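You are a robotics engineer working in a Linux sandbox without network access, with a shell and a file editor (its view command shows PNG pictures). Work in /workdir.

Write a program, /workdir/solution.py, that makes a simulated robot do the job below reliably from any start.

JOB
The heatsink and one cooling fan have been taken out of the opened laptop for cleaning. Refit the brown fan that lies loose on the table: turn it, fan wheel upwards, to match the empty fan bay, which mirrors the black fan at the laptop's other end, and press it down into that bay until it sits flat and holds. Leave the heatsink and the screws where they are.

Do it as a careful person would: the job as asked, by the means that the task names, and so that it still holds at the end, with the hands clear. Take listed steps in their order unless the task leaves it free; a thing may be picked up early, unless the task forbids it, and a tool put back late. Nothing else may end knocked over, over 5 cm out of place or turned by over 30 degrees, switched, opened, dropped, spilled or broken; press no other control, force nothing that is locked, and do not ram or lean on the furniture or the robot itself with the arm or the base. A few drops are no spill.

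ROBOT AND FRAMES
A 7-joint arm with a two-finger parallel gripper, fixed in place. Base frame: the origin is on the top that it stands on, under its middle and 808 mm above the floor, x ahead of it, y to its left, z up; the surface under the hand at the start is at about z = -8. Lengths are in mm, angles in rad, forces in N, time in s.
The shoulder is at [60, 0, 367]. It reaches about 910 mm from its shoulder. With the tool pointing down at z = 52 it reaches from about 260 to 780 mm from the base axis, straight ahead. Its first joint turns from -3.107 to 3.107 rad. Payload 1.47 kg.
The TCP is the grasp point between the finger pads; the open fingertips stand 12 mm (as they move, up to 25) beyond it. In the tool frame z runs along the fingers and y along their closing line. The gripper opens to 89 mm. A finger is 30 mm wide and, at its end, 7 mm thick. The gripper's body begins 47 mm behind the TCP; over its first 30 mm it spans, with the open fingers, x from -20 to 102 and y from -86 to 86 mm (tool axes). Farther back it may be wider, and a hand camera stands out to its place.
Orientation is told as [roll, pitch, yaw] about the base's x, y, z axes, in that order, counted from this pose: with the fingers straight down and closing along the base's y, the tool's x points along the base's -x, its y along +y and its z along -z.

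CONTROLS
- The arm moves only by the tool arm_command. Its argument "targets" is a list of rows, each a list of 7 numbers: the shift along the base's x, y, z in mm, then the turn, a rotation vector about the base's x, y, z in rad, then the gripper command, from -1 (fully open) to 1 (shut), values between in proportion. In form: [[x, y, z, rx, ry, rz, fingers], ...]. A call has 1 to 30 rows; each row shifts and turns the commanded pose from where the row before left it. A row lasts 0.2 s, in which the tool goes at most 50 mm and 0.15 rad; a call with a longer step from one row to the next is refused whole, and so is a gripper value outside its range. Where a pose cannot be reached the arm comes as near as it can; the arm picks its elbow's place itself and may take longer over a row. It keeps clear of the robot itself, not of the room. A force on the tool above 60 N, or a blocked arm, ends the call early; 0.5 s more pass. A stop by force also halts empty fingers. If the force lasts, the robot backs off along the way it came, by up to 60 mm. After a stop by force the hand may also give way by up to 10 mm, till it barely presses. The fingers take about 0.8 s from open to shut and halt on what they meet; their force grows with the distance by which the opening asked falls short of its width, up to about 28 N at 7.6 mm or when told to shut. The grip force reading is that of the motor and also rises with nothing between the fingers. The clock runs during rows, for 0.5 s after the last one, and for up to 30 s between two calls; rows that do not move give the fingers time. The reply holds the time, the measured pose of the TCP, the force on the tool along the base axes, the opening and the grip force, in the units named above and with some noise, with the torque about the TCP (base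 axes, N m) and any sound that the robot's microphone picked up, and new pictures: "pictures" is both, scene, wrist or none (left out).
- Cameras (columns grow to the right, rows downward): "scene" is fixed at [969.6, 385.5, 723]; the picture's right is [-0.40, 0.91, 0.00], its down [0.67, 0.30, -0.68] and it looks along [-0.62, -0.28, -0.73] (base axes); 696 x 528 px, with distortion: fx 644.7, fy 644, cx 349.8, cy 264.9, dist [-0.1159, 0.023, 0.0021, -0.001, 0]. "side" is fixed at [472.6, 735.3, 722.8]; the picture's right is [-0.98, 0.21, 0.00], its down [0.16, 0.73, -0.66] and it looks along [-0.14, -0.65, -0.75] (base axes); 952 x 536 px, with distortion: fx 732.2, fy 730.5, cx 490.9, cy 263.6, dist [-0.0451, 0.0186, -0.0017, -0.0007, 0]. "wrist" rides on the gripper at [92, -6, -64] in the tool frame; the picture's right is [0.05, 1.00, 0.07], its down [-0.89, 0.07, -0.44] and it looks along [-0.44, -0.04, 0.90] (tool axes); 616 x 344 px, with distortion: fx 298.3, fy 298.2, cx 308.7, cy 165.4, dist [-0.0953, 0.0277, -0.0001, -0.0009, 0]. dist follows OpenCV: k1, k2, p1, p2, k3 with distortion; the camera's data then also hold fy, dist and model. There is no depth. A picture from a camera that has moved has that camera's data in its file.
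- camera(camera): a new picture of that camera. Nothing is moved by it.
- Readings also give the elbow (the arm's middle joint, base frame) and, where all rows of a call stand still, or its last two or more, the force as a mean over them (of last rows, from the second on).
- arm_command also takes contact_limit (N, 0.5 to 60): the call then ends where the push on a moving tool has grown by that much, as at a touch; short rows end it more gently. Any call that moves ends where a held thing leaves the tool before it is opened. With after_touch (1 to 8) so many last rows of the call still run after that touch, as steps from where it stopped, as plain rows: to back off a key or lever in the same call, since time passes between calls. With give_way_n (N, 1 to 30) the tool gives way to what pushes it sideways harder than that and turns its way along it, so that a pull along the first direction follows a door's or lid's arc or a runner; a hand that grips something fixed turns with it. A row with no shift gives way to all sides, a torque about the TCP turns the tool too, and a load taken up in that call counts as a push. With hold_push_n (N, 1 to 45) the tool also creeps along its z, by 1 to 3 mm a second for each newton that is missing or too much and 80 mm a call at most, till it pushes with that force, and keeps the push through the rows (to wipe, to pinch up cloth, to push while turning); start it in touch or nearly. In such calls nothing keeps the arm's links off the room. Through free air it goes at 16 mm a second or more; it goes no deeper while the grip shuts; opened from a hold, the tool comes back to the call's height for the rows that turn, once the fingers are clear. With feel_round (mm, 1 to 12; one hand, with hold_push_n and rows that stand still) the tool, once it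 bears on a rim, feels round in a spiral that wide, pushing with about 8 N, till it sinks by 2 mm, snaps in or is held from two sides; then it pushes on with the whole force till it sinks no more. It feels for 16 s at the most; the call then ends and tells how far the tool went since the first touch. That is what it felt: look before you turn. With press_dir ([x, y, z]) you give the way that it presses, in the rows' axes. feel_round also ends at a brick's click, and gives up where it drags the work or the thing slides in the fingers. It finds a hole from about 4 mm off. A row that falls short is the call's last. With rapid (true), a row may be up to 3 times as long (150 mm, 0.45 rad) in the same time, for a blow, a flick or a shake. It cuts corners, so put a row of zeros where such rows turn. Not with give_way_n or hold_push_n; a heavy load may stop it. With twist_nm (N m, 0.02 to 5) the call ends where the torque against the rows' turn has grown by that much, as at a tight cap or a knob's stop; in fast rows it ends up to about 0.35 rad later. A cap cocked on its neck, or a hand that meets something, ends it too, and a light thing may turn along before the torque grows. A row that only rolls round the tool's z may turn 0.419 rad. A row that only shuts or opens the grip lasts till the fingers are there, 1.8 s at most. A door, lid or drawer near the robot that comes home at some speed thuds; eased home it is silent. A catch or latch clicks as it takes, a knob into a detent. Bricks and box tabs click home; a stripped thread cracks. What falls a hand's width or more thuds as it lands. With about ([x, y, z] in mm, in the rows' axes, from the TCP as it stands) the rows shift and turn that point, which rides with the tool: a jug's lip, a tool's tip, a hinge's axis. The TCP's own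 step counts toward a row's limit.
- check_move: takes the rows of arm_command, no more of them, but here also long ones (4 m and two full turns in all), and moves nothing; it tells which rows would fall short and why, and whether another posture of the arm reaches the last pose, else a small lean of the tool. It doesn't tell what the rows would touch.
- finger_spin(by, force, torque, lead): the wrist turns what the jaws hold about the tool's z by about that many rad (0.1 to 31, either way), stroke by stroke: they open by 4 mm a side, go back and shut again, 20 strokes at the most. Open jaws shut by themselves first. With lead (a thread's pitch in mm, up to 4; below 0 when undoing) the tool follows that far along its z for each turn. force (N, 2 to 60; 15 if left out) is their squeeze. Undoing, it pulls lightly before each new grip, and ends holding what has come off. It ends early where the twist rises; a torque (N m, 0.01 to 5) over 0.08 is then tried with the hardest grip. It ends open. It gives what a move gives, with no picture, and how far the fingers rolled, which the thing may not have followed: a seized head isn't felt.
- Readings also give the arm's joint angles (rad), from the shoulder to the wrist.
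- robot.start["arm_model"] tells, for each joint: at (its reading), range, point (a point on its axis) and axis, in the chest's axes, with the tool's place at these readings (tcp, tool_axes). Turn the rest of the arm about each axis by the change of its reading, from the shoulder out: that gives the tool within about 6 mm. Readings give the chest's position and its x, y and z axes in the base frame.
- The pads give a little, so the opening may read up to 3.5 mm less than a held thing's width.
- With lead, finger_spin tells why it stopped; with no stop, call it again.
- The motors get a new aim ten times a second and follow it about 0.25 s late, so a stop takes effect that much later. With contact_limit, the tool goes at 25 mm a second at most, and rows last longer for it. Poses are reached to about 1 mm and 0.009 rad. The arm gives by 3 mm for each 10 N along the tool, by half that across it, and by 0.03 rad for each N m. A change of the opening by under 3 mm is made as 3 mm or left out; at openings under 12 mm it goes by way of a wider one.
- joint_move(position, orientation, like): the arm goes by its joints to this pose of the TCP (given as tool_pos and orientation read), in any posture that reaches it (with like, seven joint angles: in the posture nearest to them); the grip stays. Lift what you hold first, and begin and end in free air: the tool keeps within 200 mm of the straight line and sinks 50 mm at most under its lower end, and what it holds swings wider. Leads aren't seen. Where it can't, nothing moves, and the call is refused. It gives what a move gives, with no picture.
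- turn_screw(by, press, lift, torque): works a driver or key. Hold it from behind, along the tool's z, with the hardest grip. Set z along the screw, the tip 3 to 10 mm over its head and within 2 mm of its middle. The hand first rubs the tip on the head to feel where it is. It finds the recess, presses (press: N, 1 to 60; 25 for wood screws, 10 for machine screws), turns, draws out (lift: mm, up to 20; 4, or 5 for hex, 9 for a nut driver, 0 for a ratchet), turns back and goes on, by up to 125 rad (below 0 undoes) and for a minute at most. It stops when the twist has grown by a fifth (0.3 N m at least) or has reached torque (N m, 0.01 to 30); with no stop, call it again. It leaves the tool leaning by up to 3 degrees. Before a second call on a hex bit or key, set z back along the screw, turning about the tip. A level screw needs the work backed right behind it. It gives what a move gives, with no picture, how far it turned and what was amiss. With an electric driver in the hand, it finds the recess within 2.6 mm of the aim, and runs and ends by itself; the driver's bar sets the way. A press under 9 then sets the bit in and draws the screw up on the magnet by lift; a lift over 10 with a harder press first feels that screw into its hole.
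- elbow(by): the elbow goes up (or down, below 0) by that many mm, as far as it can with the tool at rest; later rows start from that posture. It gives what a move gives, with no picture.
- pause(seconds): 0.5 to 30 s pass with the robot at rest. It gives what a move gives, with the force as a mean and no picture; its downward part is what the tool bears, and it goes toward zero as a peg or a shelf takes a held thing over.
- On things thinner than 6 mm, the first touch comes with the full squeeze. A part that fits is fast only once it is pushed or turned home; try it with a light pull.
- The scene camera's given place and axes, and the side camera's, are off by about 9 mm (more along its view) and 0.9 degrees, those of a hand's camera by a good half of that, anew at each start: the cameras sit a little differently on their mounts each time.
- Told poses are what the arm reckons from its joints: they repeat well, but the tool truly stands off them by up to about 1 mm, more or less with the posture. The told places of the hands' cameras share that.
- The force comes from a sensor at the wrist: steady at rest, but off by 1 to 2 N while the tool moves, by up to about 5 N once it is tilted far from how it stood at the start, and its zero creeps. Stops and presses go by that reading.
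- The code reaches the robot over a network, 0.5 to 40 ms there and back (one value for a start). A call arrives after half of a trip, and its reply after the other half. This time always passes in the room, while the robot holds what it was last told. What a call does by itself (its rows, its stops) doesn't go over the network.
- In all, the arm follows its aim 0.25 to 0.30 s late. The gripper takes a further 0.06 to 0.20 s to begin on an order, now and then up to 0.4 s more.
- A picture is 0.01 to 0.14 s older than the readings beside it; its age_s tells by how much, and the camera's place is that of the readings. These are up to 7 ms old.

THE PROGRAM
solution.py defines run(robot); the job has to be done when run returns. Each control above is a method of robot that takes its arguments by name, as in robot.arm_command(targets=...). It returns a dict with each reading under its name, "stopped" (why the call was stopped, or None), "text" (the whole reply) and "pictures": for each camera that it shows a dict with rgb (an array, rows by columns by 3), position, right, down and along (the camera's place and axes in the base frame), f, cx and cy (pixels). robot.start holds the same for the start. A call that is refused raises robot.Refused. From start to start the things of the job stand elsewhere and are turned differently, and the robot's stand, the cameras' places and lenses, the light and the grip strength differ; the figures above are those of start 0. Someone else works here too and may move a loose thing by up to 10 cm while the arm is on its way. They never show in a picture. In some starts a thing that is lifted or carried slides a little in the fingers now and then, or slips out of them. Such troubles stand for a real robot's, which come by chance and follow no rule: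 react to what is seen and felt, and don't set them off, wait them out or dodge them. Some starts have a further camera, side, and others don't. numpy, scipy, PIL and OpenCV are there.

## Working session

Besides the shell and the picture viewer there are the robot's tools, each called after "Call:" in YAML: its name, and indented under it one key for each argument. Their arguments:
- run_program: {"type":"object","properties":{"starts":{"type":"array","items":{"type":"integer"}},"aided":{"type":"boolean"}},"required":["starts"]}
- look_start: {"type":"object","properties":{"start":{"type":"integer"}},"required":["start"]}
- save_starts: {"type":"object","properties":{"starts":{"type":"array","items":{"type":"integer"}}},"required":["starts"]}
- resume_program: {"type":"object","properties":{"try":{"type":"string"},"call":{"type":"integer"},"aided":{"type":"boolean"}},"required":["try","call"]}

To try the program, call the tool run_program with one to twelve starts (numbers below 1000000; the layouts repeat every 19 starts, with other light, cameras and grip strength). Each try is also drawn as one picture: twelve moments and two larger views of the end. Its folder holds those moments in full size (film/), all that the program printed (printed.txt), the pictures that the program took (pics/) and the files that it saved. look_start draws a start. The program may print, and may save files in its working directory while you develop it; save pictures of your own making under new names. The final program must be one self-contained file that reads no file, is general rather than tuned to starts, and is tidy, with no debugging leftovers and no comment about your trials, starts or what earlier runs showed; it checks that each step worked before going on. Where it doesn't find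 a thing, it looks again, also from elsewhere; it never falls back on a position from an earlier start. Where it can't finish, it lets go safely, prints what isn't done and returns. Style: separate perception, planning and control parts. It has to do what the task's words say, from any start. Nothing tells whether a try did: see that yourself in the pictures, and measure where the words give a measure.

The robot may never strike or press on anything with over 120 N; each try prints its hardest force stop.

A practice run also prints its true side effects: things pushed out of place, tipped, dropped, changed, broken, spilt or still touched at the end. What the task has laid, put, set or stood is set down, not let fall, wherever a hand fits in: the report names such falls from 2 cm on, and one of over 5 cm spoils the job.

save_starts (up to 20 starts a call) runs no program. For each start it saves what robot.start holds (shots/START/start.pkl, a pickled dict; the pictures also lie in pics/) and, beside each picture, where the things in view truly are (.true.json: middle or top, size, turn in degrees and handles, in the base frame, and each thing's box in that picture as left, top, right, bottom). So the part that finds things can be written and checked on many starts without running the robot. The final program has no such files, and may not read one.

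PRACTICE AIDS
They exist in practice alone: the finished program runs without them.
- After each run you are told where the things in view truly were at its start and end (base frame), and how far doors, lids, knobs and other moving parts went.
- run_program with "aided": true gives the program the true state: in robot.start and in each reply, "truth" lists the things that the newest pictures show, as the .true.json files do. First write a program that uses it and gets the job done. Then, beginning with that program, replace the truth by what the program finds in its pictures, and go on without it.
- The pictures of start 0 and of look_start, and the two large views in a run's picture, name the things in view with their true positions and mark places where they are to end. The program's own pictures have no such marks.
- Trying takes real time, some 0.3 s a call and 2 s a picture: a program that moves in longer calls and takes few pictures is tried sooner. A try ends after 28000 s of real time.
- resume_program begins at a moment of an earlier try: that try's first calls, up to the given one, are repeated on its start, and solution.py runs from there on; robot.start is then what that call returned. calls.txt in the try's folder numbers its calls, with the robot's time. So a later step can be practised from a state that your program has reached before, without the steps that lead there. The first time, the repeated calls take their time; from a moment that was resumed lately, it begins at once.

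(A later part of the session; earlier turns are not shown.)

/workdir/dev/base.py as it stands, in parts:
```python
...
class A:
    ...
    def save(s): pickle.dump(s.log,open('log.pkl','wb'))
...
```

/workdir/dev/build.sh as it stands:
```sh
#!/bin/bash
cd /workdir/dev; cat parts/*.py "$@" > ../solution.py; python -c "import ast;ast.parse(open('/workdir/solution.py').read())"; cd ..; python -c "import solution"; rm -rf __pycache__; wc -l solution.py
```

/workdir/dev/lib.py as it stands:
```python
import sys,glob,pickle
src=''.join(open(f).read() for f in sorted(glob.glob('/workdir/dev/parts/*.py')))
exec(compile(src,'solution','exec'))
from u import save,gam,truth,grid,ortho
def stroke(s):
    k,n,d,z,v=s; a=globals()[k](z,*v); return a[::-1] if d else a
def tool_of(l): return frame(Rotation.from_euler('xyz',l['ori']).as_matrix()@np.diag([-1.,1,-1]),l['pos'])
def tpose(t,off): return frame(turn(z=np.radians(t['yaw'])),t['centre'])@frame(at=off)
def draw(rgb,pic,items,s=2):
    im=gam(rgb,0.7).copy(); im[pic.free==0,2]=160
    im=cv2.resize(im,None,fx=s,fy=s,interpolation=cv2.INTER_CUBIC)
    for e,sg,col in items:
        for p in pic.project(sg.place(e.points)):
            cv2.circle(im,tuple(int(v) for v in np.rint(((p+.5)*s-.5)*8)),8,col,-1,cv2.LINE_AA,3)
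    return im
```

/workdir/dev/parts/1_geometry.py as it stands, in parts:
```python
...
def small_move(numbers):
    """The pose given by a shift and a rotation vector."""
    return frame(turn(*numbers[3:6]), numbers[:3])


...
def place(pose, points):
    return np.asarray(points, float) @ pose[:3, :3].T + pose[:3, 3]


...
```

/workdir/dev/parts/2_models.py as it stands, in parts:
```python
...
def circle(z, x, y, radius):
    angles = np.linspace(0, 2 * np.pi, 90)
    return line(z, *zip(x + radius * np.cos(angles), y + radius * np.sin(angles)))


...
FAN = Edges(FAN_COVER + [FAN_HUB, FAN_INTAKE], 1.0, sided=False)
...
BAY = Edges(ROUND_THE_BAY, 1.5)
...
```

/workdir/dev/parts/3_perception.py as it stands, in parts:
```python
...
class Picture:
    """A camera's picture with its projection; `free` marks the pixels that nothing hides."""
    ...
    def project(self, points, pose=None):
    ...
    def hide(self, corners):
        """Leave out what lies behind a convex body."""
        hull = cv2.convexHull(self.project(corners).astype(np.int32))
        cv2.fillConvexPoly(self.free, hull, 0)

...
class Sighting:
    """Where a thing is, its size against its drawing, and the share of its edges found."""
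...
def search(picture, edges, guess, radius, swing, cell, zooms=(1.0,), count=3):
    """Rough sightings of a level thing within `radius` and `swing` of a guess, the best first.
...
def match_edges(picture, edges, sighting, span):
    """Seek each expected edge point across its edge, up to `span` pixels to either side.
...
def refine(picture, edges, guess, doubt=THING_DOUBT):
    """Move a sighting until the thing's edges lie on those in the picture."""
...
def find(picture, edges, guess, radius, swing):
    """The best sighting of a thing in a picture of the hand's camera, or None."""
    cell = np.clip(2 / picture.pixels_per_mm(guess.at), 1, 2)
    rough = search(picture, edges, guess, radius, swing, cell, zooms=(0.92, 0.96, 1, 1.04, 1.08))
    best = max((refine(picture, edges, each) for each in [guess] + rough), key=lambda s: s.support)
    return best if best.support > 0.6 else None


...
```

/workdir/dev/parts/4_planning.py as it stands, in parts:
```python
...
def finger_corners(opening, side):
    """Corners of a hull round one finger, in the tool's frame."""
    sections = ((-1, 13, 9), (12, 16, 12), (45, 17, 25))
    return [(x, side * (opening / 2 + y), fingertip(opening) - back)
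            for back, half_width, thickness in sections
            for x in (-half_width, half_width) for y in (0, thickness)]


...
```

Call:
run_program:
  starts: [0]

```text
start 0: the program ran to its end; ended at 77 s after 48 calls; force stops 0; side effects: none; picture: runs/011_start0/film.png
truly, at the start (base frame, mm): opened laptop middle [564.0, 119.0, 3.0], turned -126.0 degrees; brown cooling fan middle [392.0, 349.0, -5.0], turned -132.0 degrees; left fan wheel middle [402.0, 343.0, -5.0], turned to 0.0 degrees (shut 0.0, open 360.0); blue precision screwdriver middle [453.0, 247.0, 2.0], turned -42.0 degrees; teal ssd middle [474.0, 181.0, 4.0], turned -126.0 degrees; memory shield middle [523.0, 188.0, 4.0], turned -126.0 degrees; laptop power button middle [594.0, 321.0, 4.0], slid to -0.0 (shut 0.0, open 1.0); white antenna lead middle [659.0, 293.0, -4.0], turned to 0.0 degrees (shut 0.0, open 150.0); laptop lid middle [565.0, 118.0, -5.0], turned to -0.0 degrees (shut 0.0, open 135.0); black cooling fan middle [481.0, 47.0, 3.0], turned -126.0 degrees; keyboard connector latch middle [569.0, 98.0, 3.0], turned to -0.0 degrees (shut 0.0, open 90.0); audio board ribbon cable middle [635.0, 170.0, 1.0], turned to -0.0 degrees (shut 0.0, open 50.0); right fan wheel middle [483.0, 37.0, 3.0], turned to -0.0 degrees (shut 0.0, open 360.0); plastic pry card middle [301.0, 15.0, -8.0], turned -141.0 degrees; red antenna lead middle [467.0, 16.0, 7.0], turned to -0.0 degrees (shut 0.0, open 150.0); touchpad ribbon cable middle [610.0, 115.0, 1.0], turned to -0.0 degrees (shut 0.0, open 50.0)
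truly, at the end (base frame, mm): opened laptop middle [564.0, 119.0, 3.0], turned -126.0 degrees; memory shield middle [523.0, 188.0, 4.0], turned -126.0 degrees; brown cooling fan middle [612.0, 229.0, 3.0], turned -126.0 degrees; left fan wheel middle [624.0, 225.0, 3.0], turned to -0.9 degrees (shut 0.0, open 360.0); audio board connector latch middle [625.0, 175.0, 3.0], turned to -0.0 degrees (shut 0.0, open 90.0); audio board ribbon cable middle [635.0, 170.0, 1.0], turned to -0.0 degrees (shut 0.0, open 50.0); touchpad connector latch middle [591.0, 129.0, 3.0], turned to -0.0 degrees (shut 0.0, open 90.0); laptop lid middle [565.0, 118.0, -5.0], turned to -0.0 degrees (shut 0.0, open 135.0); teal ssd middle [474.0, 181.0, 4.0], turned -126.0 degrees; touchpad ribbon cable middle [610.0, 115.0, 1.0], turned to 0.0 degrees (shut 0.0, open 50.0); keyboard connector latch middle [569.0, 98.0, 3.0], turned to -0.0 degrees (shut 0.0, open 90.0); laptop power button middle [594.0, 321.0, 4.0], slid to -0.0 (shut 0.0, open 1.0); keyboard ribbon cable middle [588.0, 84.0, 1.0], turned to 0.0 degrees (shut 0.0, open 50.0); backlight connector latch middle [554.0, 77.0, 3.0], turned to -0.0 degrees (shut 0.0, open 90.0); white antenna lead middle [659.0, 293.0, -4.0], turned to 0.0 degrees (shut 0.0, open 150.0); backlight ribbon cable middle [563.0, 71.0, 1.0], turned to -0.0 degrees (shut 0.0, open 50.0)
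truly, parts that move: left fan wheel turns from 0 (shut) to 360 (open) degrees: 0 at the start, -0.9 to 0 on the way, -0.9 at the end; laptop power button slides from 0 (shut) to 1 (open) mm: -0 at the start, -0 to -0 on the way, -0 at the end; white antenna lead turns from 0 (shut) to 150 (open) degrees: 0 at the start, 0 to 0 on the way, 0 at the end; laptop lid turns from 0 (shut) to 135 (open) degrees: -0 at the start, -0 to -0 on the way, -0 at the end; keyboard connector latch turns from 0 (shut) to 90 (open) degrees: -0 at the start, -0 to -0 on the way, -0 at the end; audio board ribbon cable turns from 0 (shut) to 50 (open) degrees: -0 at the start, -0 to -0 on the way, -0 at the end; right fan wheel turns from 0 (shut) to 360 (open) degrees: -0 at the start, -0 to -0 on the way, -0 at the end; red antenna lead turns from 0 (shut) to 150 (open) degrees: -0 at the start, -0 to -0 on the way, -0 at the end
The brown fan sits in its bay.
```

```bash
cd /workdir; cat runs/011_start0/out.txt
```

```text
survey_bay 0.0
   spot [([618.0, 234.0, 10.0], 0.66), ([618.0, 234.0, 10.0], 0.63)] 3.5s
   find 2 BAY [0.39, 0.96, 0.42, 0.43] [608.09, 230.46, -3.9] [-0.2, 0.6, -126.8] 0.2s
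   find 3 BAY [0.95, 0.95, 0.95, 0.95] [608.02, 229.61, -3.95] [-0.1, 0.3, -126.7] 0.2s
   find 4 BAY [0.95, 0.95, 0.7, 0.62] [609.28, 232.47, -3.89] [-0.1, 0.4, -126.8] 0.2s
   find 5 BAY [0.93, 0.93, 0.93, 0.64] [605.99, 228.71, -2.41] [-0.2, 0.2, -126.8] 0.3s
   find 6 BAY [0.95, 0.95, 0.95, 0.95] [608.83, 226.39, -4.13] [-0.2, 0.3, -126.7] 0.2s
   find 7 BAY [0.96, 0.96, 0.96, 0.96] [609.6, 230.47, -4.5] [-0.0, 0.4, -126.7] 0.2s
   find 8 BAY [0.9, 0.9, 0.9, 0.9] [607.26, 229.21, -4.07] [-0.1, 0.2, -126.7] 0.2s
   find 9 BAY [0.97, 0.96, 0.97, 0.97] [608.38, 229.61, -3.77] [-0.2, 0.5, -126.8] 0.2s
   CAL [612.61, 229.5, 4.87] [-0.3, 0.2, -126.1] 0.9989 mount [0.75, -0.32, -9.8] [-0.2, 0.4, -0.5]
locate_fan 26.9
   spot [([400.0, 349.0, -3.0], 0.63), ([397.0, 345.0, -3.0], 0.57), ([562.0, -59.0, -3.0], 0.33)] 1.2s
   find 12 FAN [0.13, 0.89, 0.43, 0.33] [391.18, 348.27, -5.77] [0.9, -0.0, -132.0] 0.5s
   find 13 FAN [0.99, 0.99, 0.99, 0.62] [391.92, 348.56, -3.44] [-0.1, 0.1, -131.8] 0.2s
pick_fan 34.1
   grips [(1.6, 0.0), (3.1, 0.0)]
   find 14 FAN [0.97, 0.97, 0.98, 0.97] [392.43, 348.46, -3.19] [-0.2, -0.0, -131.9] 0.1s
   send 44.7 {'contact_limit': 3} [397.1, 345.8, 7.3] [-0.4, -0.3, 1.1] 79.9 None stopped in row 25: the force on the tool changed b 
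   send 47.6 {} [396.9, 345.5, 10.6] [0.1, -0.3, 0.5] 69.1 None  
lay_fan_in 47.6
   find 15 FAN [0.95, 0.96, 0.95, 0.95] [613.45, 230.83, 27.29] [-0.3, -0.1, -125.8] 0.1s
   REL [-1.54, -0.58, 22.2] [0.2, -0.1, 0.2] [1.87, 22.37] sup 0.96 0.95
   find 16 FAN [0.94, 0.93, 0.91, 0.93] [613.12, 228.75, 14.96] [-0.4, 0.7, -126.3] 0.1s
   REL [0.33, 0.14, 9.9] [-0.4, 0.1, -0.3] [0.59, 10.19] sup 0.94 0.89
   send 58.7 {'contact_limit': 3} [617.8, 226.2, 20.6] [-0.1, 0.3, 0.6] 69.1 None stopped in row 9: the force on the tool changed by 
   find 17 FAN [0.83, 0.82, 0.85, 0.8] [613.42, 229.64, 6.76] [-0.8, 0.5, -125.6] 0.1s
   REL [-0.47, 0.2, 1.9] [-0.4, -0.2, 0.4] [0.84, 2.17] sup 0.85 0.90
release 58.7
   send 60.4 {} [617.8, 226.2, 20.6] [-0.1, 0.1, 0.2] 76.0 None  
locate_fan 62.0
   find 18 FAN [0.98, 0.98, 0.98, 0.57] [612.71, 229.77, 4.37] [-0.7, 0.4, -125.5] 0.1s
   REL [-0.18, -0.12, -0.47] [-0.3, -0.2, 0.6] [0.8, 0.81] sup 0.98 0.94
press_fan 64.8
   grips [(1.6, 0.0), (3.1, 0.0)]
   send 70.6 {'contact_limit': 6} [624.2, 225.7, 29.4] [-0.4, -0.1, 1.2] 43.9 snap stopped in row 11: the force on the tool changed b 
locate_fan 72.2
   find 19 FAN [0.98, 0.98, 0.98, 0.56] [612.79, 229.26, 4.75] [-0.8, 0.3, -125.5] 0.1s
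   REL [0.21, 0.04, -0.23] [-0.3, -0.3, 0.6] [0.7, 0.61] sup 0.98 0.94
```

View /workdir/runs/011_start0/film.png

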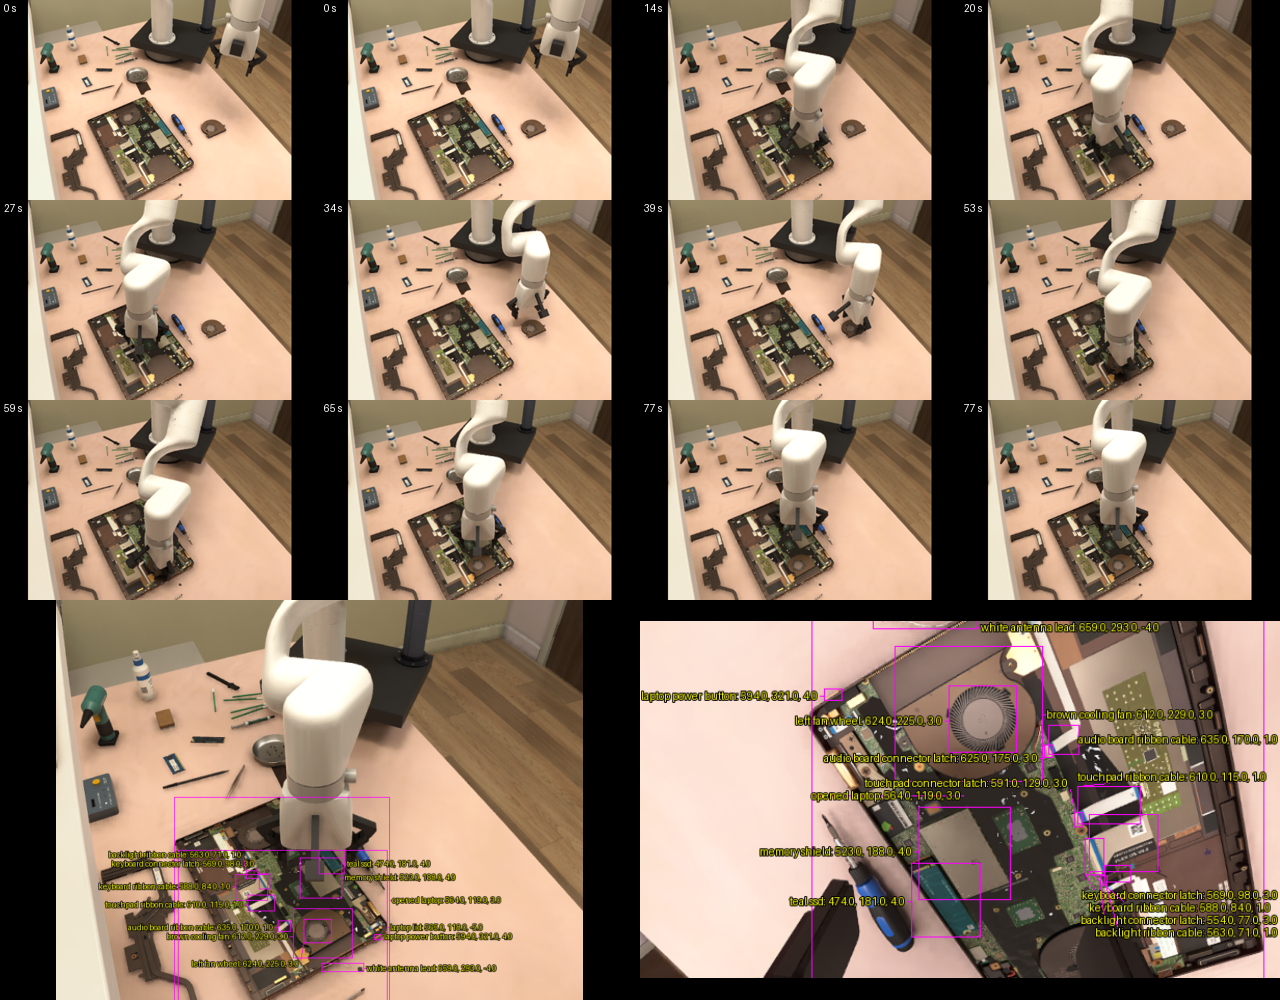

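```bash
cd /workdir/dev; sed -i 's/return best if best.support > 0.6 else None/return best if best.support > 0.7 else None/' parts/3_perception.py; ./build.sh debug_tail.py
cat > summ.py <<'E'
import sys,glob,re
for d in sorted(glob.glob(f'/workdir/runs/{sys.argv[1]}_*'),key=lambda s:int(s.split('start')[1])):
    o=open(d+'/out.txt').read().split('\n'); pr=open(d+'/printed.txt').read().strip().split('\n')
    steps=''.join({'survey_bay':'S','locate_fan':'l','pick_fan':'P','lay_fan_in':'L','release':'r','press_fan':'X','let_go':'!'}.get(l.split(' ')[0],'') for l in o)
    rel=[l for l in o if 'REL' in l]
    sup=[max(eval(re.search(r'\[.*?\]',l).group())) for l in o if l.startswith('   find')]
    snd=[re.sub(r'.*?(\{.*?\}).*\] \S+ (\S+).*',r'\1\2',l).replace("'contact_limit': ",'') for l in o if l.startswith('   send') and ' None ' not in l]
    g=[l for l in o if 'grips' in l]
    print(d.split('/')[-1],steps,g and g[0][9:].split('),')[0],'minsup',sorted(sup)[:2],snd,'gaps',[eval(re.findall(r'\[.*?\]',l)[2])[0] for l in rel],'END',rel and rel[-1][7:].split(' sup')[0],'OOR'*any('OUT OF' in l for l in o))
    for l in pr:
        if 'sits' not in l: print('      ',l[:170])
E
```

```text
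846 solution.py
```

Call:
run_program:
  starts: [2,8,9,10,13,18]

```text
start 2: the program ran to its end; ended at 75 s after 48 calls; force stops 0; side effects: none; picture: runs/012_start2/film.png
truly, at the start (base frame, mm): opened laptop middle [483.0, 366.0, 5.0], turned 8.0 degrees; laptop power button middle [318.0, 245.0, 6.0], slid to -0.0 (shut 0.0, open 1.0); memory shield middle [463.0, 289.0, 6.0], turned 8.0 degrees; white antenna lead middle [292.0, 311.0, -1.0], turned to 0.0 degrees (shut 0.0, open 150.0); teal ssd middle [502.0, 259.0, 6.0], turned 8.0 degrees; blue precision screwdriver middle [477.0, 213.0, 5.0], turned 96.0 degrees; audio board connector latch middle [400.0, 370.0, 6.0], turned to -0.0 degrees (shut 0.0, open 90.0); left fan wheel middle [450.0, 108.0, -3.0], turned to 0.0 degrees (shut 0.0, open 360.0); audio board ribbon cable middle [397.0, 380.0, 4.0], turned to -0.0 degrees (shut 0.0, open 50.0); brown cooling fan middle [454.0, 96.0, -3.0], turned 5.0 degrees; laptop lid middle [482.0, 367.0, -3.0], turned to -0.0 degrees (shut 0.0, open 135.0); touchpad ribbon cable middle [454.0, 402.0, 3.0], turned to -0.0 degrees (shut 0.0, open 50.0); keyboard connector latch middle [494.0, 385.0, 6.0], turned to -0.0 degrees (shut 0.0, open 90.0); keyboard ribbon cable middle [491.0, 408.0, 3.0], turned to -0.0 degrees (shut 0.0, open 50.0); backlight ribbon cable middle [517.0, 400.0, 4.0], turned to -0.0 degrees (shut 0.0, open 50.0); red screwdriver middle [237.0, 369.0, 1.0], turned -167.0 degrees
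truly, at the end (base frame, mm): opened laptop middle [483.0, 366.0, 5.0], turned 8.0 degrees; brown cooling fan middle [370.0, 323.0, 5.0], turned 8.0 degrees; left fan wheel middle [366.0, 335.0, 5.0], turned to 1.3 degrees (shut 0.0, open 360.0); white antenna lead middle [292.0, 312.0, -1.0], turned to 0.0 degrees (shut 0.0, open 150.0); audio board connector latch middle [400.0, 370.0, 6.0], turned to -0.0 degrees (shut 0.0, open 90.0); audio board ribbon cable middle [397.0, 381.0, 4.0], turned to -0.0 degrees (shut 0.0, open 50.0); memory shield middle [463.0, 289.0, 6.0], turned 8.0 degrees; touchpad ribbon cable middle [454.0, 402.0, 3.0], turned to -0.0 degrees (shut 0.0, open 50.0); laptop lid middle [482.0, 368.0, -3.0], turned to -0.0 degrees (shut 0.0, open 135.0); teal ssd middle [502.0, 259.0, 6.0], turned 8.0 degrees; keyboard connector latch middle [494.0, 385.0, 6.0], turned to -0.0 degrees (shut 0.0, open 90.0); red screwdriver middle [237.0, 369.0, 1.0], turned -167.0 degrees; blue precision screwdriver middle [477.0, 213.0, 5.0], turned 96.0 degrees; keyboard ribbon cable middle [491.0, 408.0, 3.0], turned to -0.0 degrees (shut 0.0, open 50.0); backlight ribbon cable middle [517.0, 400.0, 4.0], turned to -0.0 degrees (shut 0.0, open 50.0); sensor ribbon cable middle [528.0, 402.0, 4.0], turned to -0.0 degrees (shut 0.0, open 50.0)
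truly, parts that move: laptop power button slides from 0 (shut) to 1 (open) mm: -0 at the start, -0 to -0 on the way, -0 at the end; white antenna lead turns from 0 (shut) to 150 (open) degrees: 0 at the start, 0 to 0 on the way, 0 at the end; audio board connector latch turns from 0 (shut) to 90 (open) degrees: -0 at the start, -0 to -0 on the way, -0 at the end; left fan wheel turns from 0 (shut) to 360 (open) degrees: 0 at the start, 0 to 1.3 on the way, 1.3 at the end; audio board ribbon cable turns from 0 (shut) to 50 (open) degrees: -0 at the start, -0 to -0 on the way, -0 at the end; laptop lid turns from 0 (shut) to 135 (open) degrees: -0 at the start, -0 to -0 on the way, -0 at the end; touchpad ribbon cable turns from 0 (shut) to 50 (open) degrees: -0 at the start, -0 to -0 on the way, -0 at the end; keyboard connector latch turns from 0 (shut) to 90 (open) degrees: -0 at the start, -0 to -0 on the way, -0 at the end
The brown fan sits in its bay.

start 8: the program ran to its end; ended at 74 s after 48 calls; force stops 0; side effects: none; picture: runs/012_start8/film.png
truly, at the start (base frame, mm): opened laptop middle [334.0, 640.0, 4.0], turned -93.0 degrees; plastic pry card middle [184.0, 431.0, -7.0], turned -67.0 degrees; blue precision screwdriver middle [190.0, 662.0, 3.0], turned -5.0 degrees; red antenna lead middle [310.0, 501.0, 8.0], turned to -0.0 degrees (shut 0.0, open 150.0); black cooling fan middle [305.0, 534.0, 4.0], turned -93.0 degrees; teal ssd middle [225.0, 642.0, 5.0], turned -93.0 degrees; right fan wheel middle [313.0, 527.0, 4.0], turned to -0.0 degrees (shut 0.0, open 360.0); usb board connector latch middle [347.0, 560.0, 4.0], turned to -0.0 degrees (shut 0.0, open 90.0); memory shield middle [262.0, 675.0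, 5.0], turned -93.0 degrees; usb board ribbon cable middle [363.0, 559.0, 2.0], turned to -0.0 degrees (shut 0.0, open 50.0); screw dish middle [177.0, 274.0, 1.0], turned -91.0 degrees; left fan wheel middle [92.0, 708.0, -5.0], turned to 0.0 degrees (shut 0.0, open 360.0); sensor ribbon cable middle [361.0, 589.0, 2.0], turned to -0.0 degrees (shut 0.0, open 50.0); brown cooling fan middle [80.0, 707.0, -5.0], turned -95.0 degrees; backlight ribbon cable middle [361.0, 600.0, 2.0], turned to -0.0 degrees (shut 0.0, open 50.0); keyboard connector latch middle [350.0, 626.0, 4.0], turned to -0.0 degrees (shut 0.0, open 90.0)
truly, at the end (base frame, mm): opened laptop middle [334.0, 640.0, 4.0], turned -93.0 degrees; memory shield middle [262.0, 675.0, 5.0], turned -93.0 degrees; brown cooling fan middle [314.0, 759.0, 4.0], turned -93.0 degrees; audio board connector latch middle [354.0, 721.0, 4.0], turned to -0.0 degrees (shut 0.0, open 90.0); left fan wheel middle [326.0, 761.0, 4.0], turned to -0.2 degrees (shut 0.0, open 360.0); audio board ribbon cable middle [365.0, 722.0, 2.0], turned to -0.0 degrees (shut 0.0, open 50.0); touchpad connector latch middle [352.0, 663.0, 4.0], turned to -0.0 degrees (shut 0.0, open 90.0); laptop lid middle [336.0, 640.0, -5.0], turned to -0.0 degrees (shut 0.0, open 135.0); touchpad ribbon cable middle [375.0, 662.0, 2.0], turned to -0.0 degrees (shut 0.0, open 50.0); keyboard connector latch middle [350.0, 626.0, 4.0], turned to -0.0 degrees (shut 0.0, open 90.0); teal ssd middle [225.0, 642.0, 5.0], turned -93.0 degrees; keyboard ribbon cable middle [374.0, 624.0, 2.0], turned to -0.0 degrees (shut 0.0, open 50.0); laptop power button middle [248.0, 825.0, 5.0], slid to -0.0 (shut 0.0, open 1.0); backlight connector latch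 middle [350.0, 600.0, 4.0], turned to -0.0 degrees (shut 0.0, open 90.0); backlight ribbon cable middle [361.0, 600.0, 2.0], turned to -0.0 degrees (shut 0.0, open 50.0); white antenna lead middle [317.0, 838.0, -3.0], turned to 0.0 degrees (shut 0.0, open 150.0)
truly, parts that move: red antenna lead turns from 0 (shut) to 150 (open) degrees: -0 at the start, -0 to -0 on the way, -0 at the end; right fan wheel turns from 0 (shut) to 360 (open) degrees: -0 at the start, -0 to -0 on the way, -0 at the end; usb board connector latch turns from 0 (shut) to 90 (open) degrees: -0 at the start, -0 to -0 on the way, -0 at the end; usb board ribbon cable turns from 0 (shut) to 50 (open) degrees: -0 at the start, -0 to -0 on the way, 0 at the end; left fan wheel turns from 0 (shut) to 360 (open) degrees: 0 at the start, -0.2 to 0.1 on the way, -0.2 at the end; sensor ribbon cable turns from 0 (shut) to 50 (open) degrees: -0 at the start, -0 to -0 on the way, -0 at the end; backlight ribbon cable turns from 0 (shut) to 50 (open) degrees: -0 at the start, -0 to -0 on the way, -0 at the end; keyboard connector latch turns from 0 (shut) to 90 (open) degrees: -0 at the start, -0 to -0 on the way, -0 at the end
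The brown fan sits in its bay.

start 9: the program ran to its end; ended at 73 s after 48 calls; force stops 0; side effects: none; picture: runs/012_start9/film.png
truly, at the start (base frame, mm): opened laptop middle [271.0, 585.0, 6.0], turned -91.0 degrees; red antenna lead middle [252.0, 445.0, 10.0], turned to -0.0 degrees (shut 0.0, open 150.0); black cooling fan middle [246.0, 478.0, 6.0], turned -91.0 degrees; right fan wheel middle [254.0, 471.0, 6.0], turned to -0.0 degrees (shut 0.0, open 360.0); plastic pry card middle [207.0, 325.0, -5.0], turned 116.0 degrees; usb board connector latch middle [286.0, 505.0, 6.0], turned to -0.0 degrees (shut 0.0, open 90.0); usb board ribbon cable middle [303.0, 504.0, 4.0], turned to -0.0 degrees (shut 0.0, open 50.0); steel tweezers middle [351.0, 324.0, -1.0], turned -76.0 degrees; tweezers leg middle [341.0, 315.0, -1.0], turned to -0.0 degrees (shut 0.0, open 3.0); ssd screw middle [161.0, 543.0, 7.0], turned -91.0 degrees; sensor ribbon cable middle [299.0, 535.0, 4.0], turned to -0.0 degrees (shut 0.0, open 50.0); heatsink screw middle [140.0, 250.0, 0.0], turned -66.0 degrees; backlight ribbon cable middle [299.0, 545.0, 4.0], turned to -0.0 degrees (shut 0.0, open 50.0); screw dish middle [163.0, 233.0, 3.0], turned -66.0 degrees; heatsink screw middle [138.0, 233.0, 0.0], turned -66.0 degrees; keyboard connector latch middle [288.0, 571.0, 6.0], turned to -0.0 degrees (shut 0.0, open 90.0)
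truly, at the end (base frame, mm): opened laptop middle [271.0, 585.0, 6.0], turned -91.0 degrees; memory shield middle [198.0, 617.0, 7.0], turned -91.0 degrees; audio board connector latch middle [288.0, 666.0, 6.0], turned to -0.0 degrees (shut 0.0, open 90.0); brown cooling fan middle [246.0, 703.0, 6.0], turned -90.0 degrees; left fan wheel middle [258.0, 706.0, 6.0], turned to -0.1 degrees (shut 0.0, open 360.0); touchpad connector latch middle [288.0, 609.0, 6.0], turned to -0.0 degrees (shut 0.0, open 90.0); audio board ribbon cable middle [299.0, 668.0, 4.0], turned to -0.0 degrees (shut 0.0, open 50.0); touchpad ribbon cable middle [311.0, 608.0, 4.0], turned to 0.0 degrees (shut 0.0, open 50.0); laptop lid middle [272.0, 585.0, -3.0], turned to -0.0 degrees (shut 0.0, open 135.0); keyboard connector latch middle [288.0, 571.0, 6.0], turned to -0.0 degrees (shut 0.0, open 90.0); teal ssd middle [162.0, 583.0, 7.0], turned -91.0 degrees; keyboard ribbon cable middle [311.0, 570.0, 4.0], turned to 0.0 degrees (shut 0.0, open 50.0); backlight connector latch middle [288.0, 545.0, 6.0], turned to -0.0 degrees (shut 0.0, open 90.0); backlight ribbon cable middle [299.0, 545.0, 4.0], turned to 0.0 degrees (shut 0.0, open 50.0); sensor connector latch middle [287.0, 535.0, 6.0], turned to -0.0 degrees (shut 0.0, open 90.0); ssd screw middle [161.0, 543.0, 7.0], turned -91.0 degrees
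truly, parts that move: red antenna lead turns from 0 (shut) to 150 (open) degrees: -0 at the start, -0 to -0 on the way, -0 at the end; right fan wheel turns from 0 (shut) to 360 (open) degrees: -0 at the start, -0 to -0 on the way, -0 at the end; usb board connector latch turns from 0 (shut) to 90 (open) degrees: -0 at the start, -0 to -0 on the way, -0 at the end; usb board ribbon cable turns from 0 (shut) to 50 (open) degrees: -0 at the start, -0 to -0 on the way, -0 at the end; tweezers leg turns from 0 (shut) to 3 (open) degrees: -0 at the start, -0 to -0 on the way, -0 at the end; sensor ribbon cable turns from 0 (shut) to 50 (open) degrees: -0 at the start, -0 to -0 on the way, 0 at the end; backlight ribbon cable turns from 0 (shut) to 50 (open) degrees: -0 at the start, -0 to -0 on the way, 0 at the end; keyboard connector latch turns from 0 (shut) to 90 (open) degrees: -0 at the start, -0 to -0 on the way, -0 at the end
The brown fan sits in its bay.

start 10: the program ran to its end; ended at 80 s after 48 calls; force stops 0; side effects: none; picture: runs/012_start10/film.png
truly, at the start (base frame, mm): opened laptop middle [474.0, 61.0, 7.0], turned -136.0 degrees; usb board ribbon cable middle [439.0, -18.0, 5.0], turned to -0.0 degrees (shut 0.0, open 50.0); usb board connector latch middle [428.0, -5.0, 7.0], turned to -0.0 degrees (shut 0.0, open 90.0); sensor ribbon cable middle [458.0, 6.0, 5.0], turned to -0.0 degrees (shut 0.0, open 50.0); steel tweezers middle [363.0, -104.0, -2.0], turned -146.0 degrees; tweezers leg middle [352.0, -99.0, -2.0], turned to -0.0 degrees (shut 0.0, open 3.0); backlight ribbon cable middle [465.0, 14.0, 5.0], turned to -0.0 degrees (shut 0.0, open 50.0); sensor connector latch middle [450.0, 14.0, 7.0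], turned to -0.0 degrees (shut 0.0, open 90.0); keyboard ribbon cable middle [492.0, 23.0, 5.0], turned to -0.0 degrees (shut 0.0, open 50.0); backlight connector latch middle [457.0, 22.0, 7.0], turned to -0.0 degrees (shut 0.0, open 90.0); heatsink middle [682.0, -75.0, -3.0], turned -132.0 degrees; right fan screw middle [415.0, 14.0, 7.0], turned -136.0 degrees; red antenna lead middle [361.0, -24.0, 10.0], turned to -0.0 degrees (shut 0.0, open 150.0); right fan wheel middle [381.0, -7.0, 6.0], turned to 0.0 degrees (shut 0.0, open 360.0); keyboard connector latch middle [476.0, 40.0, 7.0], turned to -0.0 degrees (shut 0.0, open 90.0); nylon spudger middle [325.0, -213.0, -3.0], turned 45.0 degrees
truly, at the end (base frame, mm): opened laptop middle [474.0, 61.0, 7.0], turned -136.0 degrees; brown cooling fan middle [540.0, 162.0, 6.0], turned -136.0 degrees; left fan wheel middle [551.0, 155.0, 6.0], turned to -0.6 degrees (shut 0.0, open 360.0); audio board connector latch middle [543.0, 107.0, 7.0], turned to -0.0 degrees (shut 0.0, open 90.0); audio board ribbon cable middle [552.0, 100.0, 5.0], turned to -0.0 degrees (shut 0.0, open 50.0); memory shield middle [445.0, 136.0, 7.0], turned -136.0 degrees; touchpad connector latch middle [502.0, 66.0, 7.0], turned to -0.0 degrees (shut 0.0, open 90.0); touchpad ribbon cable middle [518.0, 49.0, 5.0], turned to -0.0 degrees (shut 0.0, open 50.0); laptop lid middle [475.0, 60.0, -2.0], turned to -0.0 degrees (shut 0.0, open 135.0); laptop power button middle [537.0, 255.0, 6.0], slid to -0.0 (shut 0.0, open 1.0); white antenna lead middle [597.0, 217.0, 0.0], turned to 0.1 degrees (shut 0.0, open 150.0); keyboard connector latch middle [476.0, 40.0, 7.0], turned to -0.0 degrees (shut 0.0, open 90.0); teal ssd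 middle [396.0, 138.0, 6.0], turned -136.0 degrees; keyboard ribbon cable middle [492.0, 23.0, 5.0], turned to -0.0 degrees (shut 0.0, open 50.0); backlight ribbon cable middle [465.0, 14.0, 5.0], turned to -0.0 degrees (shut 0.0, open 50.0); sensor ribbon cable middle [458.0, 6.0, 5.0], turned to -0.0 degrees (shut 0.0, open 50.0)
truly, parts that move: usb board ribbon cable turns from 0 (shut) to 50 (open) degrees: -0 at the start, -0 to -0 on the way, -0 at the end; usb board connector latch turns from 0 (shut) to 90 (open) degrees: -0 at the start, -0 to -0 on the way, -0 at the end; sensor ribbon cable turns from 0 (shut) to 50 (open) degrees: -0 at the start, -0 to -0 on the way, -0 at the end; tweezers leg turns from 0 (shut) to 3 (open) degrees: -0 at the start, -0 to -0 on the way, -0 at the end; backlight ribbon cable turns from 0 (shut) to 50 (open) degrees: -0 at the start, -0 to -0 on the way, -0 at the end; sensor connector latch turns from 0 (shut) to 90 (open) degrees: -0 at the start, -0 to -0 on the way, -0 at the end; keyboard ribbon cable turns from 0 (shut) to 50 (open) degrees: -0 at the start, -0 to -0 on the way, -0 at the end; backlight connector latch turns from 0 (shut) to 90 (open) degrees: -0 at the start, -0 to -0 on the way, -0 at the end
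The brown fan sits in its bay.

start 13: the program ran to its end; ended at 78 s after 49 calls; force stops 0; side effects: none; picture: runs/012_start13/film.png
truly, at the start (base frame, mm): opened laptop middle [394.0, 337.0, 8.0], turned 6.0 degrees; brown cooling fan middle [372.0, 73.0, -1.0], turned 4.0 degrees; left fan wheel middle [369.0, 85.0, -1.0], turned to 0.0 degrees (shut 0.0, open 360.0); blue precision screwdriver middle [398.0, 190.0, 7.0], turned 95.0 degrees; plastic pry card middle [640.0, 169.0, -3.0], turned 33.0 degrees; teal ssd middle [409.0, 229.0, 8.0], turned 6.0 degrees
truly, at the end (base frame, mm): opened laptop middle [394.0, 337.0, 8.0], turned 6.0 degrees; brown cooling fan middle [280.0, 298.0, 7.0], turned 6.0 degrees; laptop power button middle [225.0, 222.0, 8.0], slid to -0.0 (shut 0.0, open 1.0); left fan wheel middle [276.0, 309.0, 7.0], turned to 2.6 degrees (shut 0.0, open 360.0); white antenna lead middle [202.0, 289.0, 1.0], turned to 0.0 degrees (shut 0.0, open 150.0); audio board connector latch middle [311.0, 344.0, 8.0], turned to -0.0 degrees (shut 0.0, open 90.0); audio board ribbon cable middle [309.0, 354.0, 6.0], turned to -0.0 degrees (shut 0.0, open 50.0); memory shield middle [371.0, 261.0, 9.0], turned 6.0 degrees; teal ssd middle [409.0, 229.0, 8.0], turned 6.0 degrees; touchpad ribbon cable middle [366.0, 374.0, 5.0], turned to -0.0 degrees (shut 0.0, open 50.0); red screwdriver middle [161.0, 351.0, 3.0], turned -168.0 degrees; laptop lid middle [394.0, 338.0, -1.0], turned to -0.0 degrees (shut 0.0, open 135.0); keyboard connector latch middle [406.0, 355.0, 8.0], turned to -0.0 degrees (shut 0.0, open 90.0); blue precision screwdriver middle [398.0, 190.0, 7.0], turned 95.0 degrees; keyboard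 ribbon cable middle [403.0, 378.0, 5.0], turned to -0.0 degrees (shut 0.0, open 50.0); ssd screw middle [449.0, 233.0, 9.0], turned 6.0 degrees
truly, parts that move: left fan wheel turns from 0 (shut) to 360 (open) degrees: 0 at the start, 0 to 2.6 on the way, 2.6 at the end; audio board ribbon cable turns from 0 (shut) to 50 (open) degrees: -0 at the start, -0 to -0 on the way, -0 at the end; white antenna lead turns from 0 (shut) to 150 (open) degrees: 0 at the start, 0 to 0 on the way, 0 at the end; touchpad ribbon cable turns from 0 (shut) to 50 (open) degrees: -0 at the start, -0 to -0 on the way, -0 at the end; laptop power button slides from 0 (shut) to 1 (open) mm: -0 at the start, -0 to -0 on the way, -0 at the end; laptop lid turns from 0 (shut) to 135 (open) degrees: -0 at the start, -0 to -0 on the way, -0 at the end; keyboard connector latch turns from 0 (shut) to 90 (open) degrees: -0 at the start, -0 to -0 on the way, -0 at the end; keyboard ribbon cable turns from 0 (shut) to 50 (open) degrees: -0 at the start, -0 to -0 on the way, -0 at the end
The brown fan sits in its bay.

start 18: the program ran to its end; ended at 77 s after 48 calls; force stops 0; side effects: none; picture: runs/012_start18/film.png
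truly, at the start (base frame, mm): opened laptop middle [505.0, 279.0, 5.0], turned -2.0 degrees; memory shield middle [471.0, 206.0, 6.0], turned -2.0 degrees; touchpad connector latch middle [482.0, 296.0, 5.0], turned to -0.0 degrees (shut 0.0, open 90.0); keyboard connector latch middle [519.0, 295.0, 5.0], turned to -0.0 degrees (shut 0.0, open 90.0); teal ssd middle [504.0, 169.0, 6.0], turned -2.0 degrees; audio board connector latch middle [424.0, 298.0, 5.0], turned to -0.0 degrees (shut 0.0, open 90.0); laptop lid middle [505.0, 280.0, -3.0], turned to -0.0 degrees (shut 0.0, open 135.0); touchpad ribbon cable middle [483.0, 319.0, 3.0], turned to -0.0 degrees (shut 0.0, open 50.0); audio board ribbon cable middle [423.0, 309.0, 3.0], turned to -0.0 degrees (shut 0.0, open 50.0); keyboard ribbon cable middle [520.0, 318.0, 3.0], turned to -0.0 degrees (shut 0.0, open 50.0); backlight ribbon cable middle [545.0, 305.0, 3.0], turned to -0.0 degrees (shut 0.0, open 50.0); sensor ribbon cable middle [556.0, 305.0, 3.0], turned to -0.0 degrees (shut 0.0, open 50.0); blue precision screwdriver middle [484.0, 134.0, 4.0], turned 86.0 degrees; usb board connector latch middle [585.0, 292.0, 5.0], turned to -0.0 degrees (shut 0.0, open 90.0); usb board ribbon cable middle [586.0, 308.0, 3.0], turned to -0.0 degrees (shut 0.0, open 50.0); black cooling fan middle [612.0, 250.0, 5.0], turned -2.0 degrees
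truly, at the end (base frame, mm): opened laptop middle [505.0, 279.0, 5.0], turned -2.0 degrees; brown cooling fan middle [386.0, 257.0, 5.0], turned -2.0 degrees; left fan wheel middle [384.0, 269.0, 5.0], turned to 1.6 degrees (shut 0.0, open 360.0); laptop power button middle [321.0, 190.0, 6.0], slid to -0.0 (shut 0.0, open 1.0); white antenna lead middle [308.0, 260.0, -1.0], turned to 0.0 degrees (shut 0.0, open 150.0); audio board connector latch middle [424.0, 298.0, 5.0], turned to -0.0 degrees (shut 0.0, open 90.0); audio board ribbon cable middle [423.0, 309.0, 3.0], turned to -0.0 degrees (shut 0.0, open 50.0); memory shield middle [471.0, 206.0, 6.0], turned -2.0 degrees; touchpad ribbon cable middle [483.0, 319.0, 3.0], turned to -0.0 degrees (shut 0.0, open 50.0); laptop lid middle [505.0, 280.0, -3.0], turned to -0.0 degrees (shut 0.0, open 135.0); teal ssd middle [504.0, 169.0, 6.0], turned -2.0 degrees; red screwdriver middle [274.0, 329.0, 1.0], turned -177.0 degrees; keyboard connector latch middle [519.0, 295.0, 5.0], turned to -0.0 degrees (shut 0.0, open 90.0); keyboard ribbon cable middle [520.0, 318.0, 3.0], turned to -0.0 degrees (shut 0.0, open 50.0); blue precision screwdriver middle [484.0, 134.0, 4.0], turned 86.0 degrees; backlight ribbon cable middle [545.0, 305.0, 3.0], turned to -0.0 degrees (shut 0.0, open 50.0)
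truly, parts that move: touchpad connector latch turns from 0 (shut) to 90 (open) degrees: -0 at the start, -0 to -0 on the way, -0 at the end; keyboard connector latch turns from 0 (shut) to 90 (open) degrees: -0 at the start, -0 to -0 on the way, -0 at the end; audio board connector latch turns from 0 (shut) to 90 (open) degrees: -0 at the start, -0 to -0 on the way, -0 at the end; laptop lid turns from 0 (shut) to 135 (open) degrees: -0 at the start, -0 to -0 on the way, -0 at the end; touchpad ribbon cable turns from 0 (shut) to 50 (open) degrees: -0 at the start, -0 to -0 on the way, -0 at the end; audio board ribbon cable turns from 0 (shut) to 50 (open) degrees: -0 at the start, -0 to -0 on the way, -0 at the end; keyboard ribbon cable turns from 0 (shut) to 50 (open) degrees: -0 at the start, -0 to -0 on the way, -0 at the end; backlight ribbon cable turns from 0 (shut) to 50 (open) degrees: -0 at the start, -0 to -0 on the way, -0 at the end
The brown fan sits in its bay.
```

```bash
cd /workdir/dev; python summ.py 012
```

```text
012_start2 SlPLrlXl [(1.6, 0.0 minsup [0.72, 0.88] ['{6}snap'] gaps [1.21, 0.4, 0.88, 0.35, 0.41] END [-0.08, 0.02, -0.13] [0.2, 0.3, -0.4] [0.41, 0.34] 
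012_start8 SlPLrlXl [(3.1, 0.56)] minsup [0.89, 0.93] ['{6}snap'] gaps [0.41, 0.58, 0.67, 0.46, 0.16] END [0.03, 0.08, -0.04] [-0.1, 0.3, -0.1] [0.16, 0.23] 
012_start9 SlPLrlXl [(3.1, 0.35)] minsup [0.71, 0.77] ['{6}snap'] gaps [2.71, 1.99, 0.79, 0.95, 0.65] END [0.17, 0.08, -0.04] [-0.1, 0.1, 0.6] [0.65, 0.15] 
012_start10 SlPLrlXl [(1.6, 0.0 minsup [0.82, 0.88] ['{6}snap'] gaps [0.12, 0.36, 0.46, 0.3, 0.21] END [-0.03, -0.08, -0.09] [-0.1, -0.2, -0.2] [0.21, 0.28] 
012_start13 SlPLrlXl [(1.6, 0.0 minsup [0.72, 0.81] ['{6}snap'] gaps [0.65, 1.16, 0.71, 0.5, 0.16] END [-0.04, 0.04, -0.19] [0.1, 0.5, -0.1] [0.16, 0.49] 
012_start18 SlPLrlXl [(1.6, 0.0 minsup [0.84, 0.85] ['{6}snap'] gaps [0.81, 0.87, 0.55, 0.25, 0.17] END [-0.12, -0.03, -0.32] [-0.0, 0.4, -0.1] [0.17, 0.54] 
```

```bash
cd /workdir; for s in 2 9 13; do echo $s; grep -E "find .* \[(0\.[0-7][0-9]?,? ?)+\]|CAL" runs/012_start$s/out.txt; done; sed -n '/lay_fan_in/,/release/p' runs/012_start9/out.txt | cut -c1-130
python - <<'E'
import pickle,numpy as np
for s in (2,13):
    L=pickle.load(open(f'/workdir/runs/012_start{s}/log.pkl','rb'))
    print([np.round(l['q'][4:],1).tolist() for l in L if l['tag']=='wrist'])
E
```

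```text
2
   CAL [369.99, 322.98, 8.25] [-0.0, 0.1, 8.5] 1.0015 mount [0.45, -1.49, -3.73] [0.5, -0.2, -0.5]
   find 12 FAN [0.14, 0.72, 0.18, 0.32] [452.58, 95.91, -3.91] [0.7, 0.1, 5.7] 0.5s
9
   CAL [246.4, 702.59, 9.32] [-0.1, -0.1, -90.5] 0.9996 mount [-2.3, -0.19, -0.2] [-0.2, 0.6, 0.4]
   find 16 FAN [0.71, 0.71, 0.71, 0.7] [245.45, 703.77, 20.55] [0.8, 0.3, -89.6] 0.1s
   find 17 FAN [0.69, 0.69, 0.77, 0.69] [246.61, 702.95, 10.45] [-0.5, -0.2, -91.0] 0.2s
13
   CAL [279.76, 298.81, 10.31] [0.0, -0.2, 6.4] 1.0004 mount [-0.75, -6.31, -12.66] [0.3, -0.3, -0.4]
   find 12 FAN [0.17, 0.72, 0.41, 0.3] [371.85, 73.97, -1.13] [1.1, 2.1, 3.2] 0.6s
lay_fan_in 47.0
   find 15 FAN [0.73, 0.7, 0.82, 0.79] [247.5, 701.72, 30.97] [0.2, 0.3, -91.4] 0.1s
   REL [1.37, 1.32, 21.2] [-0.1, 0.4, -0.9] [2.71, 21.48] sup 0.82 0.85
   find 16 FAN [0.71, 0.71, 0.71, 0.7] [245.45, 703.77, 20.55] [0.8, 0.3, -89.6] 0.1s
   REL [-0.8, -0.78, 10.9] [0.3, 0.8, 0.9] [1.99, 11.58] sup 0.71 0.83
   send 58.1 {'contact_limit': 3} [249.6, 707.0, 23.3] [0.3, 0.1, 0.1] 83.2 None stopped in row 10: the force on the tool changed 
   find 17 FAN [0.69, 0.69, 0.77, 0.69] [246.61, 702.95, 10.45] [-0.5, -0.2, -91.0] 0.2s
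   REL [0.12, 0.32, 1.1] [-0.2, -0.3, -0.5] [0.79, 1.34] sup 0.77 0.79
release 58.1
[[-0.0, 0.6, -0.0], [0.0, 0.3, -0.0], [0.2, 0.3, 0.6], [0.0, 0.8, -0.0], [-0.2, 0.3, -0.6], [0.1, -0.1, -0.1], [0.1, 0.3, 0.0], [0.1, 0.3, -0.2], [0.1, 0.5, -0.1], [0.4, 0.2, -0.3], [-0.1, 0.2, -1.3], [-0.1, 0.3, -0.8], [-0.2, 0.3, -0.8], [-0.2, 0.3, -0.8], [0.1, 0.3, -0.1], [0.1, 0.3, -0.1]]
[[-0.0, 0.6, 0.0], [-0.3, 0.2, 0.2], [-0.1, 0.2, 0.8], [-0.2, 0.6, 0.1], [-0.5, 0.2, -0.4], [-0.1, -0.3, 0.1], [-0.0, 0.1, 0.2], [-0.1, 0.1, -0.1], [-0.0, 0.5, 0.0], [0.2, -0.0, -0.2], [-0.4, 0.1, -1.1], [-0.4, 0.2, -0.5], [-0.4, 0.2, -0.5], [-0.4, 0.1, -0.5], [-0.1, 0.1, 0.1], [-0.2, 0.1, 0.1]]
```

```bash
cd /workdir/dev; cat > replay.py <<'E'
from lib import *
import re
def parse(t):
    a,b=[eval(x) for x in re.findall(r'\[.*?\]',t)[-2:]]; return small_move([*a,*np.radians(b)])
def load(d):
    L=pickle.load(open(f'/workdir/runs/{d}/log.pkl','rb')); o=open(f'/workdir/runs/{d}/out.txt').read().split('\n')
    me=np.eye(4); out={}; step=''
    for l in o:
        if l and l[0]!=' ': step=l.split()[0]
        if 'CAL' in l: me=parse(l)
        if l.startswith('   find'):
            i=int(l.split()[1]); e=L[i]; p=Picture(e['pic'],me); p.rgb=e['pic']['rgb']; p.tool=tool_of(e); p.step=step; p.T=e['T']
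            for s in (-1,1): p.hide(place(tool_of(e),finger_corners(e['opening'],s)))
            out[i]=(p,BAY if 'BAY' in l else FAN,None if 'None' in l else Sighting(parse(l)))
    return out
def view(p,e,s,scale=4,half=110):
    im=draw(p.rgb,p,[],scale)
    P,px,n,_=match_edges(p,e,s,2); m=np.abs(np.sum((p.project(s.place(P))-px)*n,1))<0.8
    for pts,col in ((e.points,(255,0,0)),(P[m],(0,255,0))):
        for q in p.project(s.place(pts)): cv2.circle(im,tuple(int(v) for v in np.rint(((q+.5)*scale-.5)*8)),10,col,-1,cv2.LINE_AA,3)
    c=np.clip(p.project(s.at),half,[616-half,344-half]).astype(int)*scale; h=half*scale
    return im[c[1]-h:c[1]+h,c[0]-h:c[0]+h]
if __name__=='__main__':
    ims=[]
    for a in sys.argv[1:]:
        d,i=a.split(':'); p,e,s=load(d)[int(i)]; s=refine(p,e,s); print(s.support); ims.append(view(p,e,s,3,130))
    save('a',np.hstack(ims))
E
python replay.py 012_start9:16 012_start2:12
```

```text
0.7087628865979382
0.735966735966736
```

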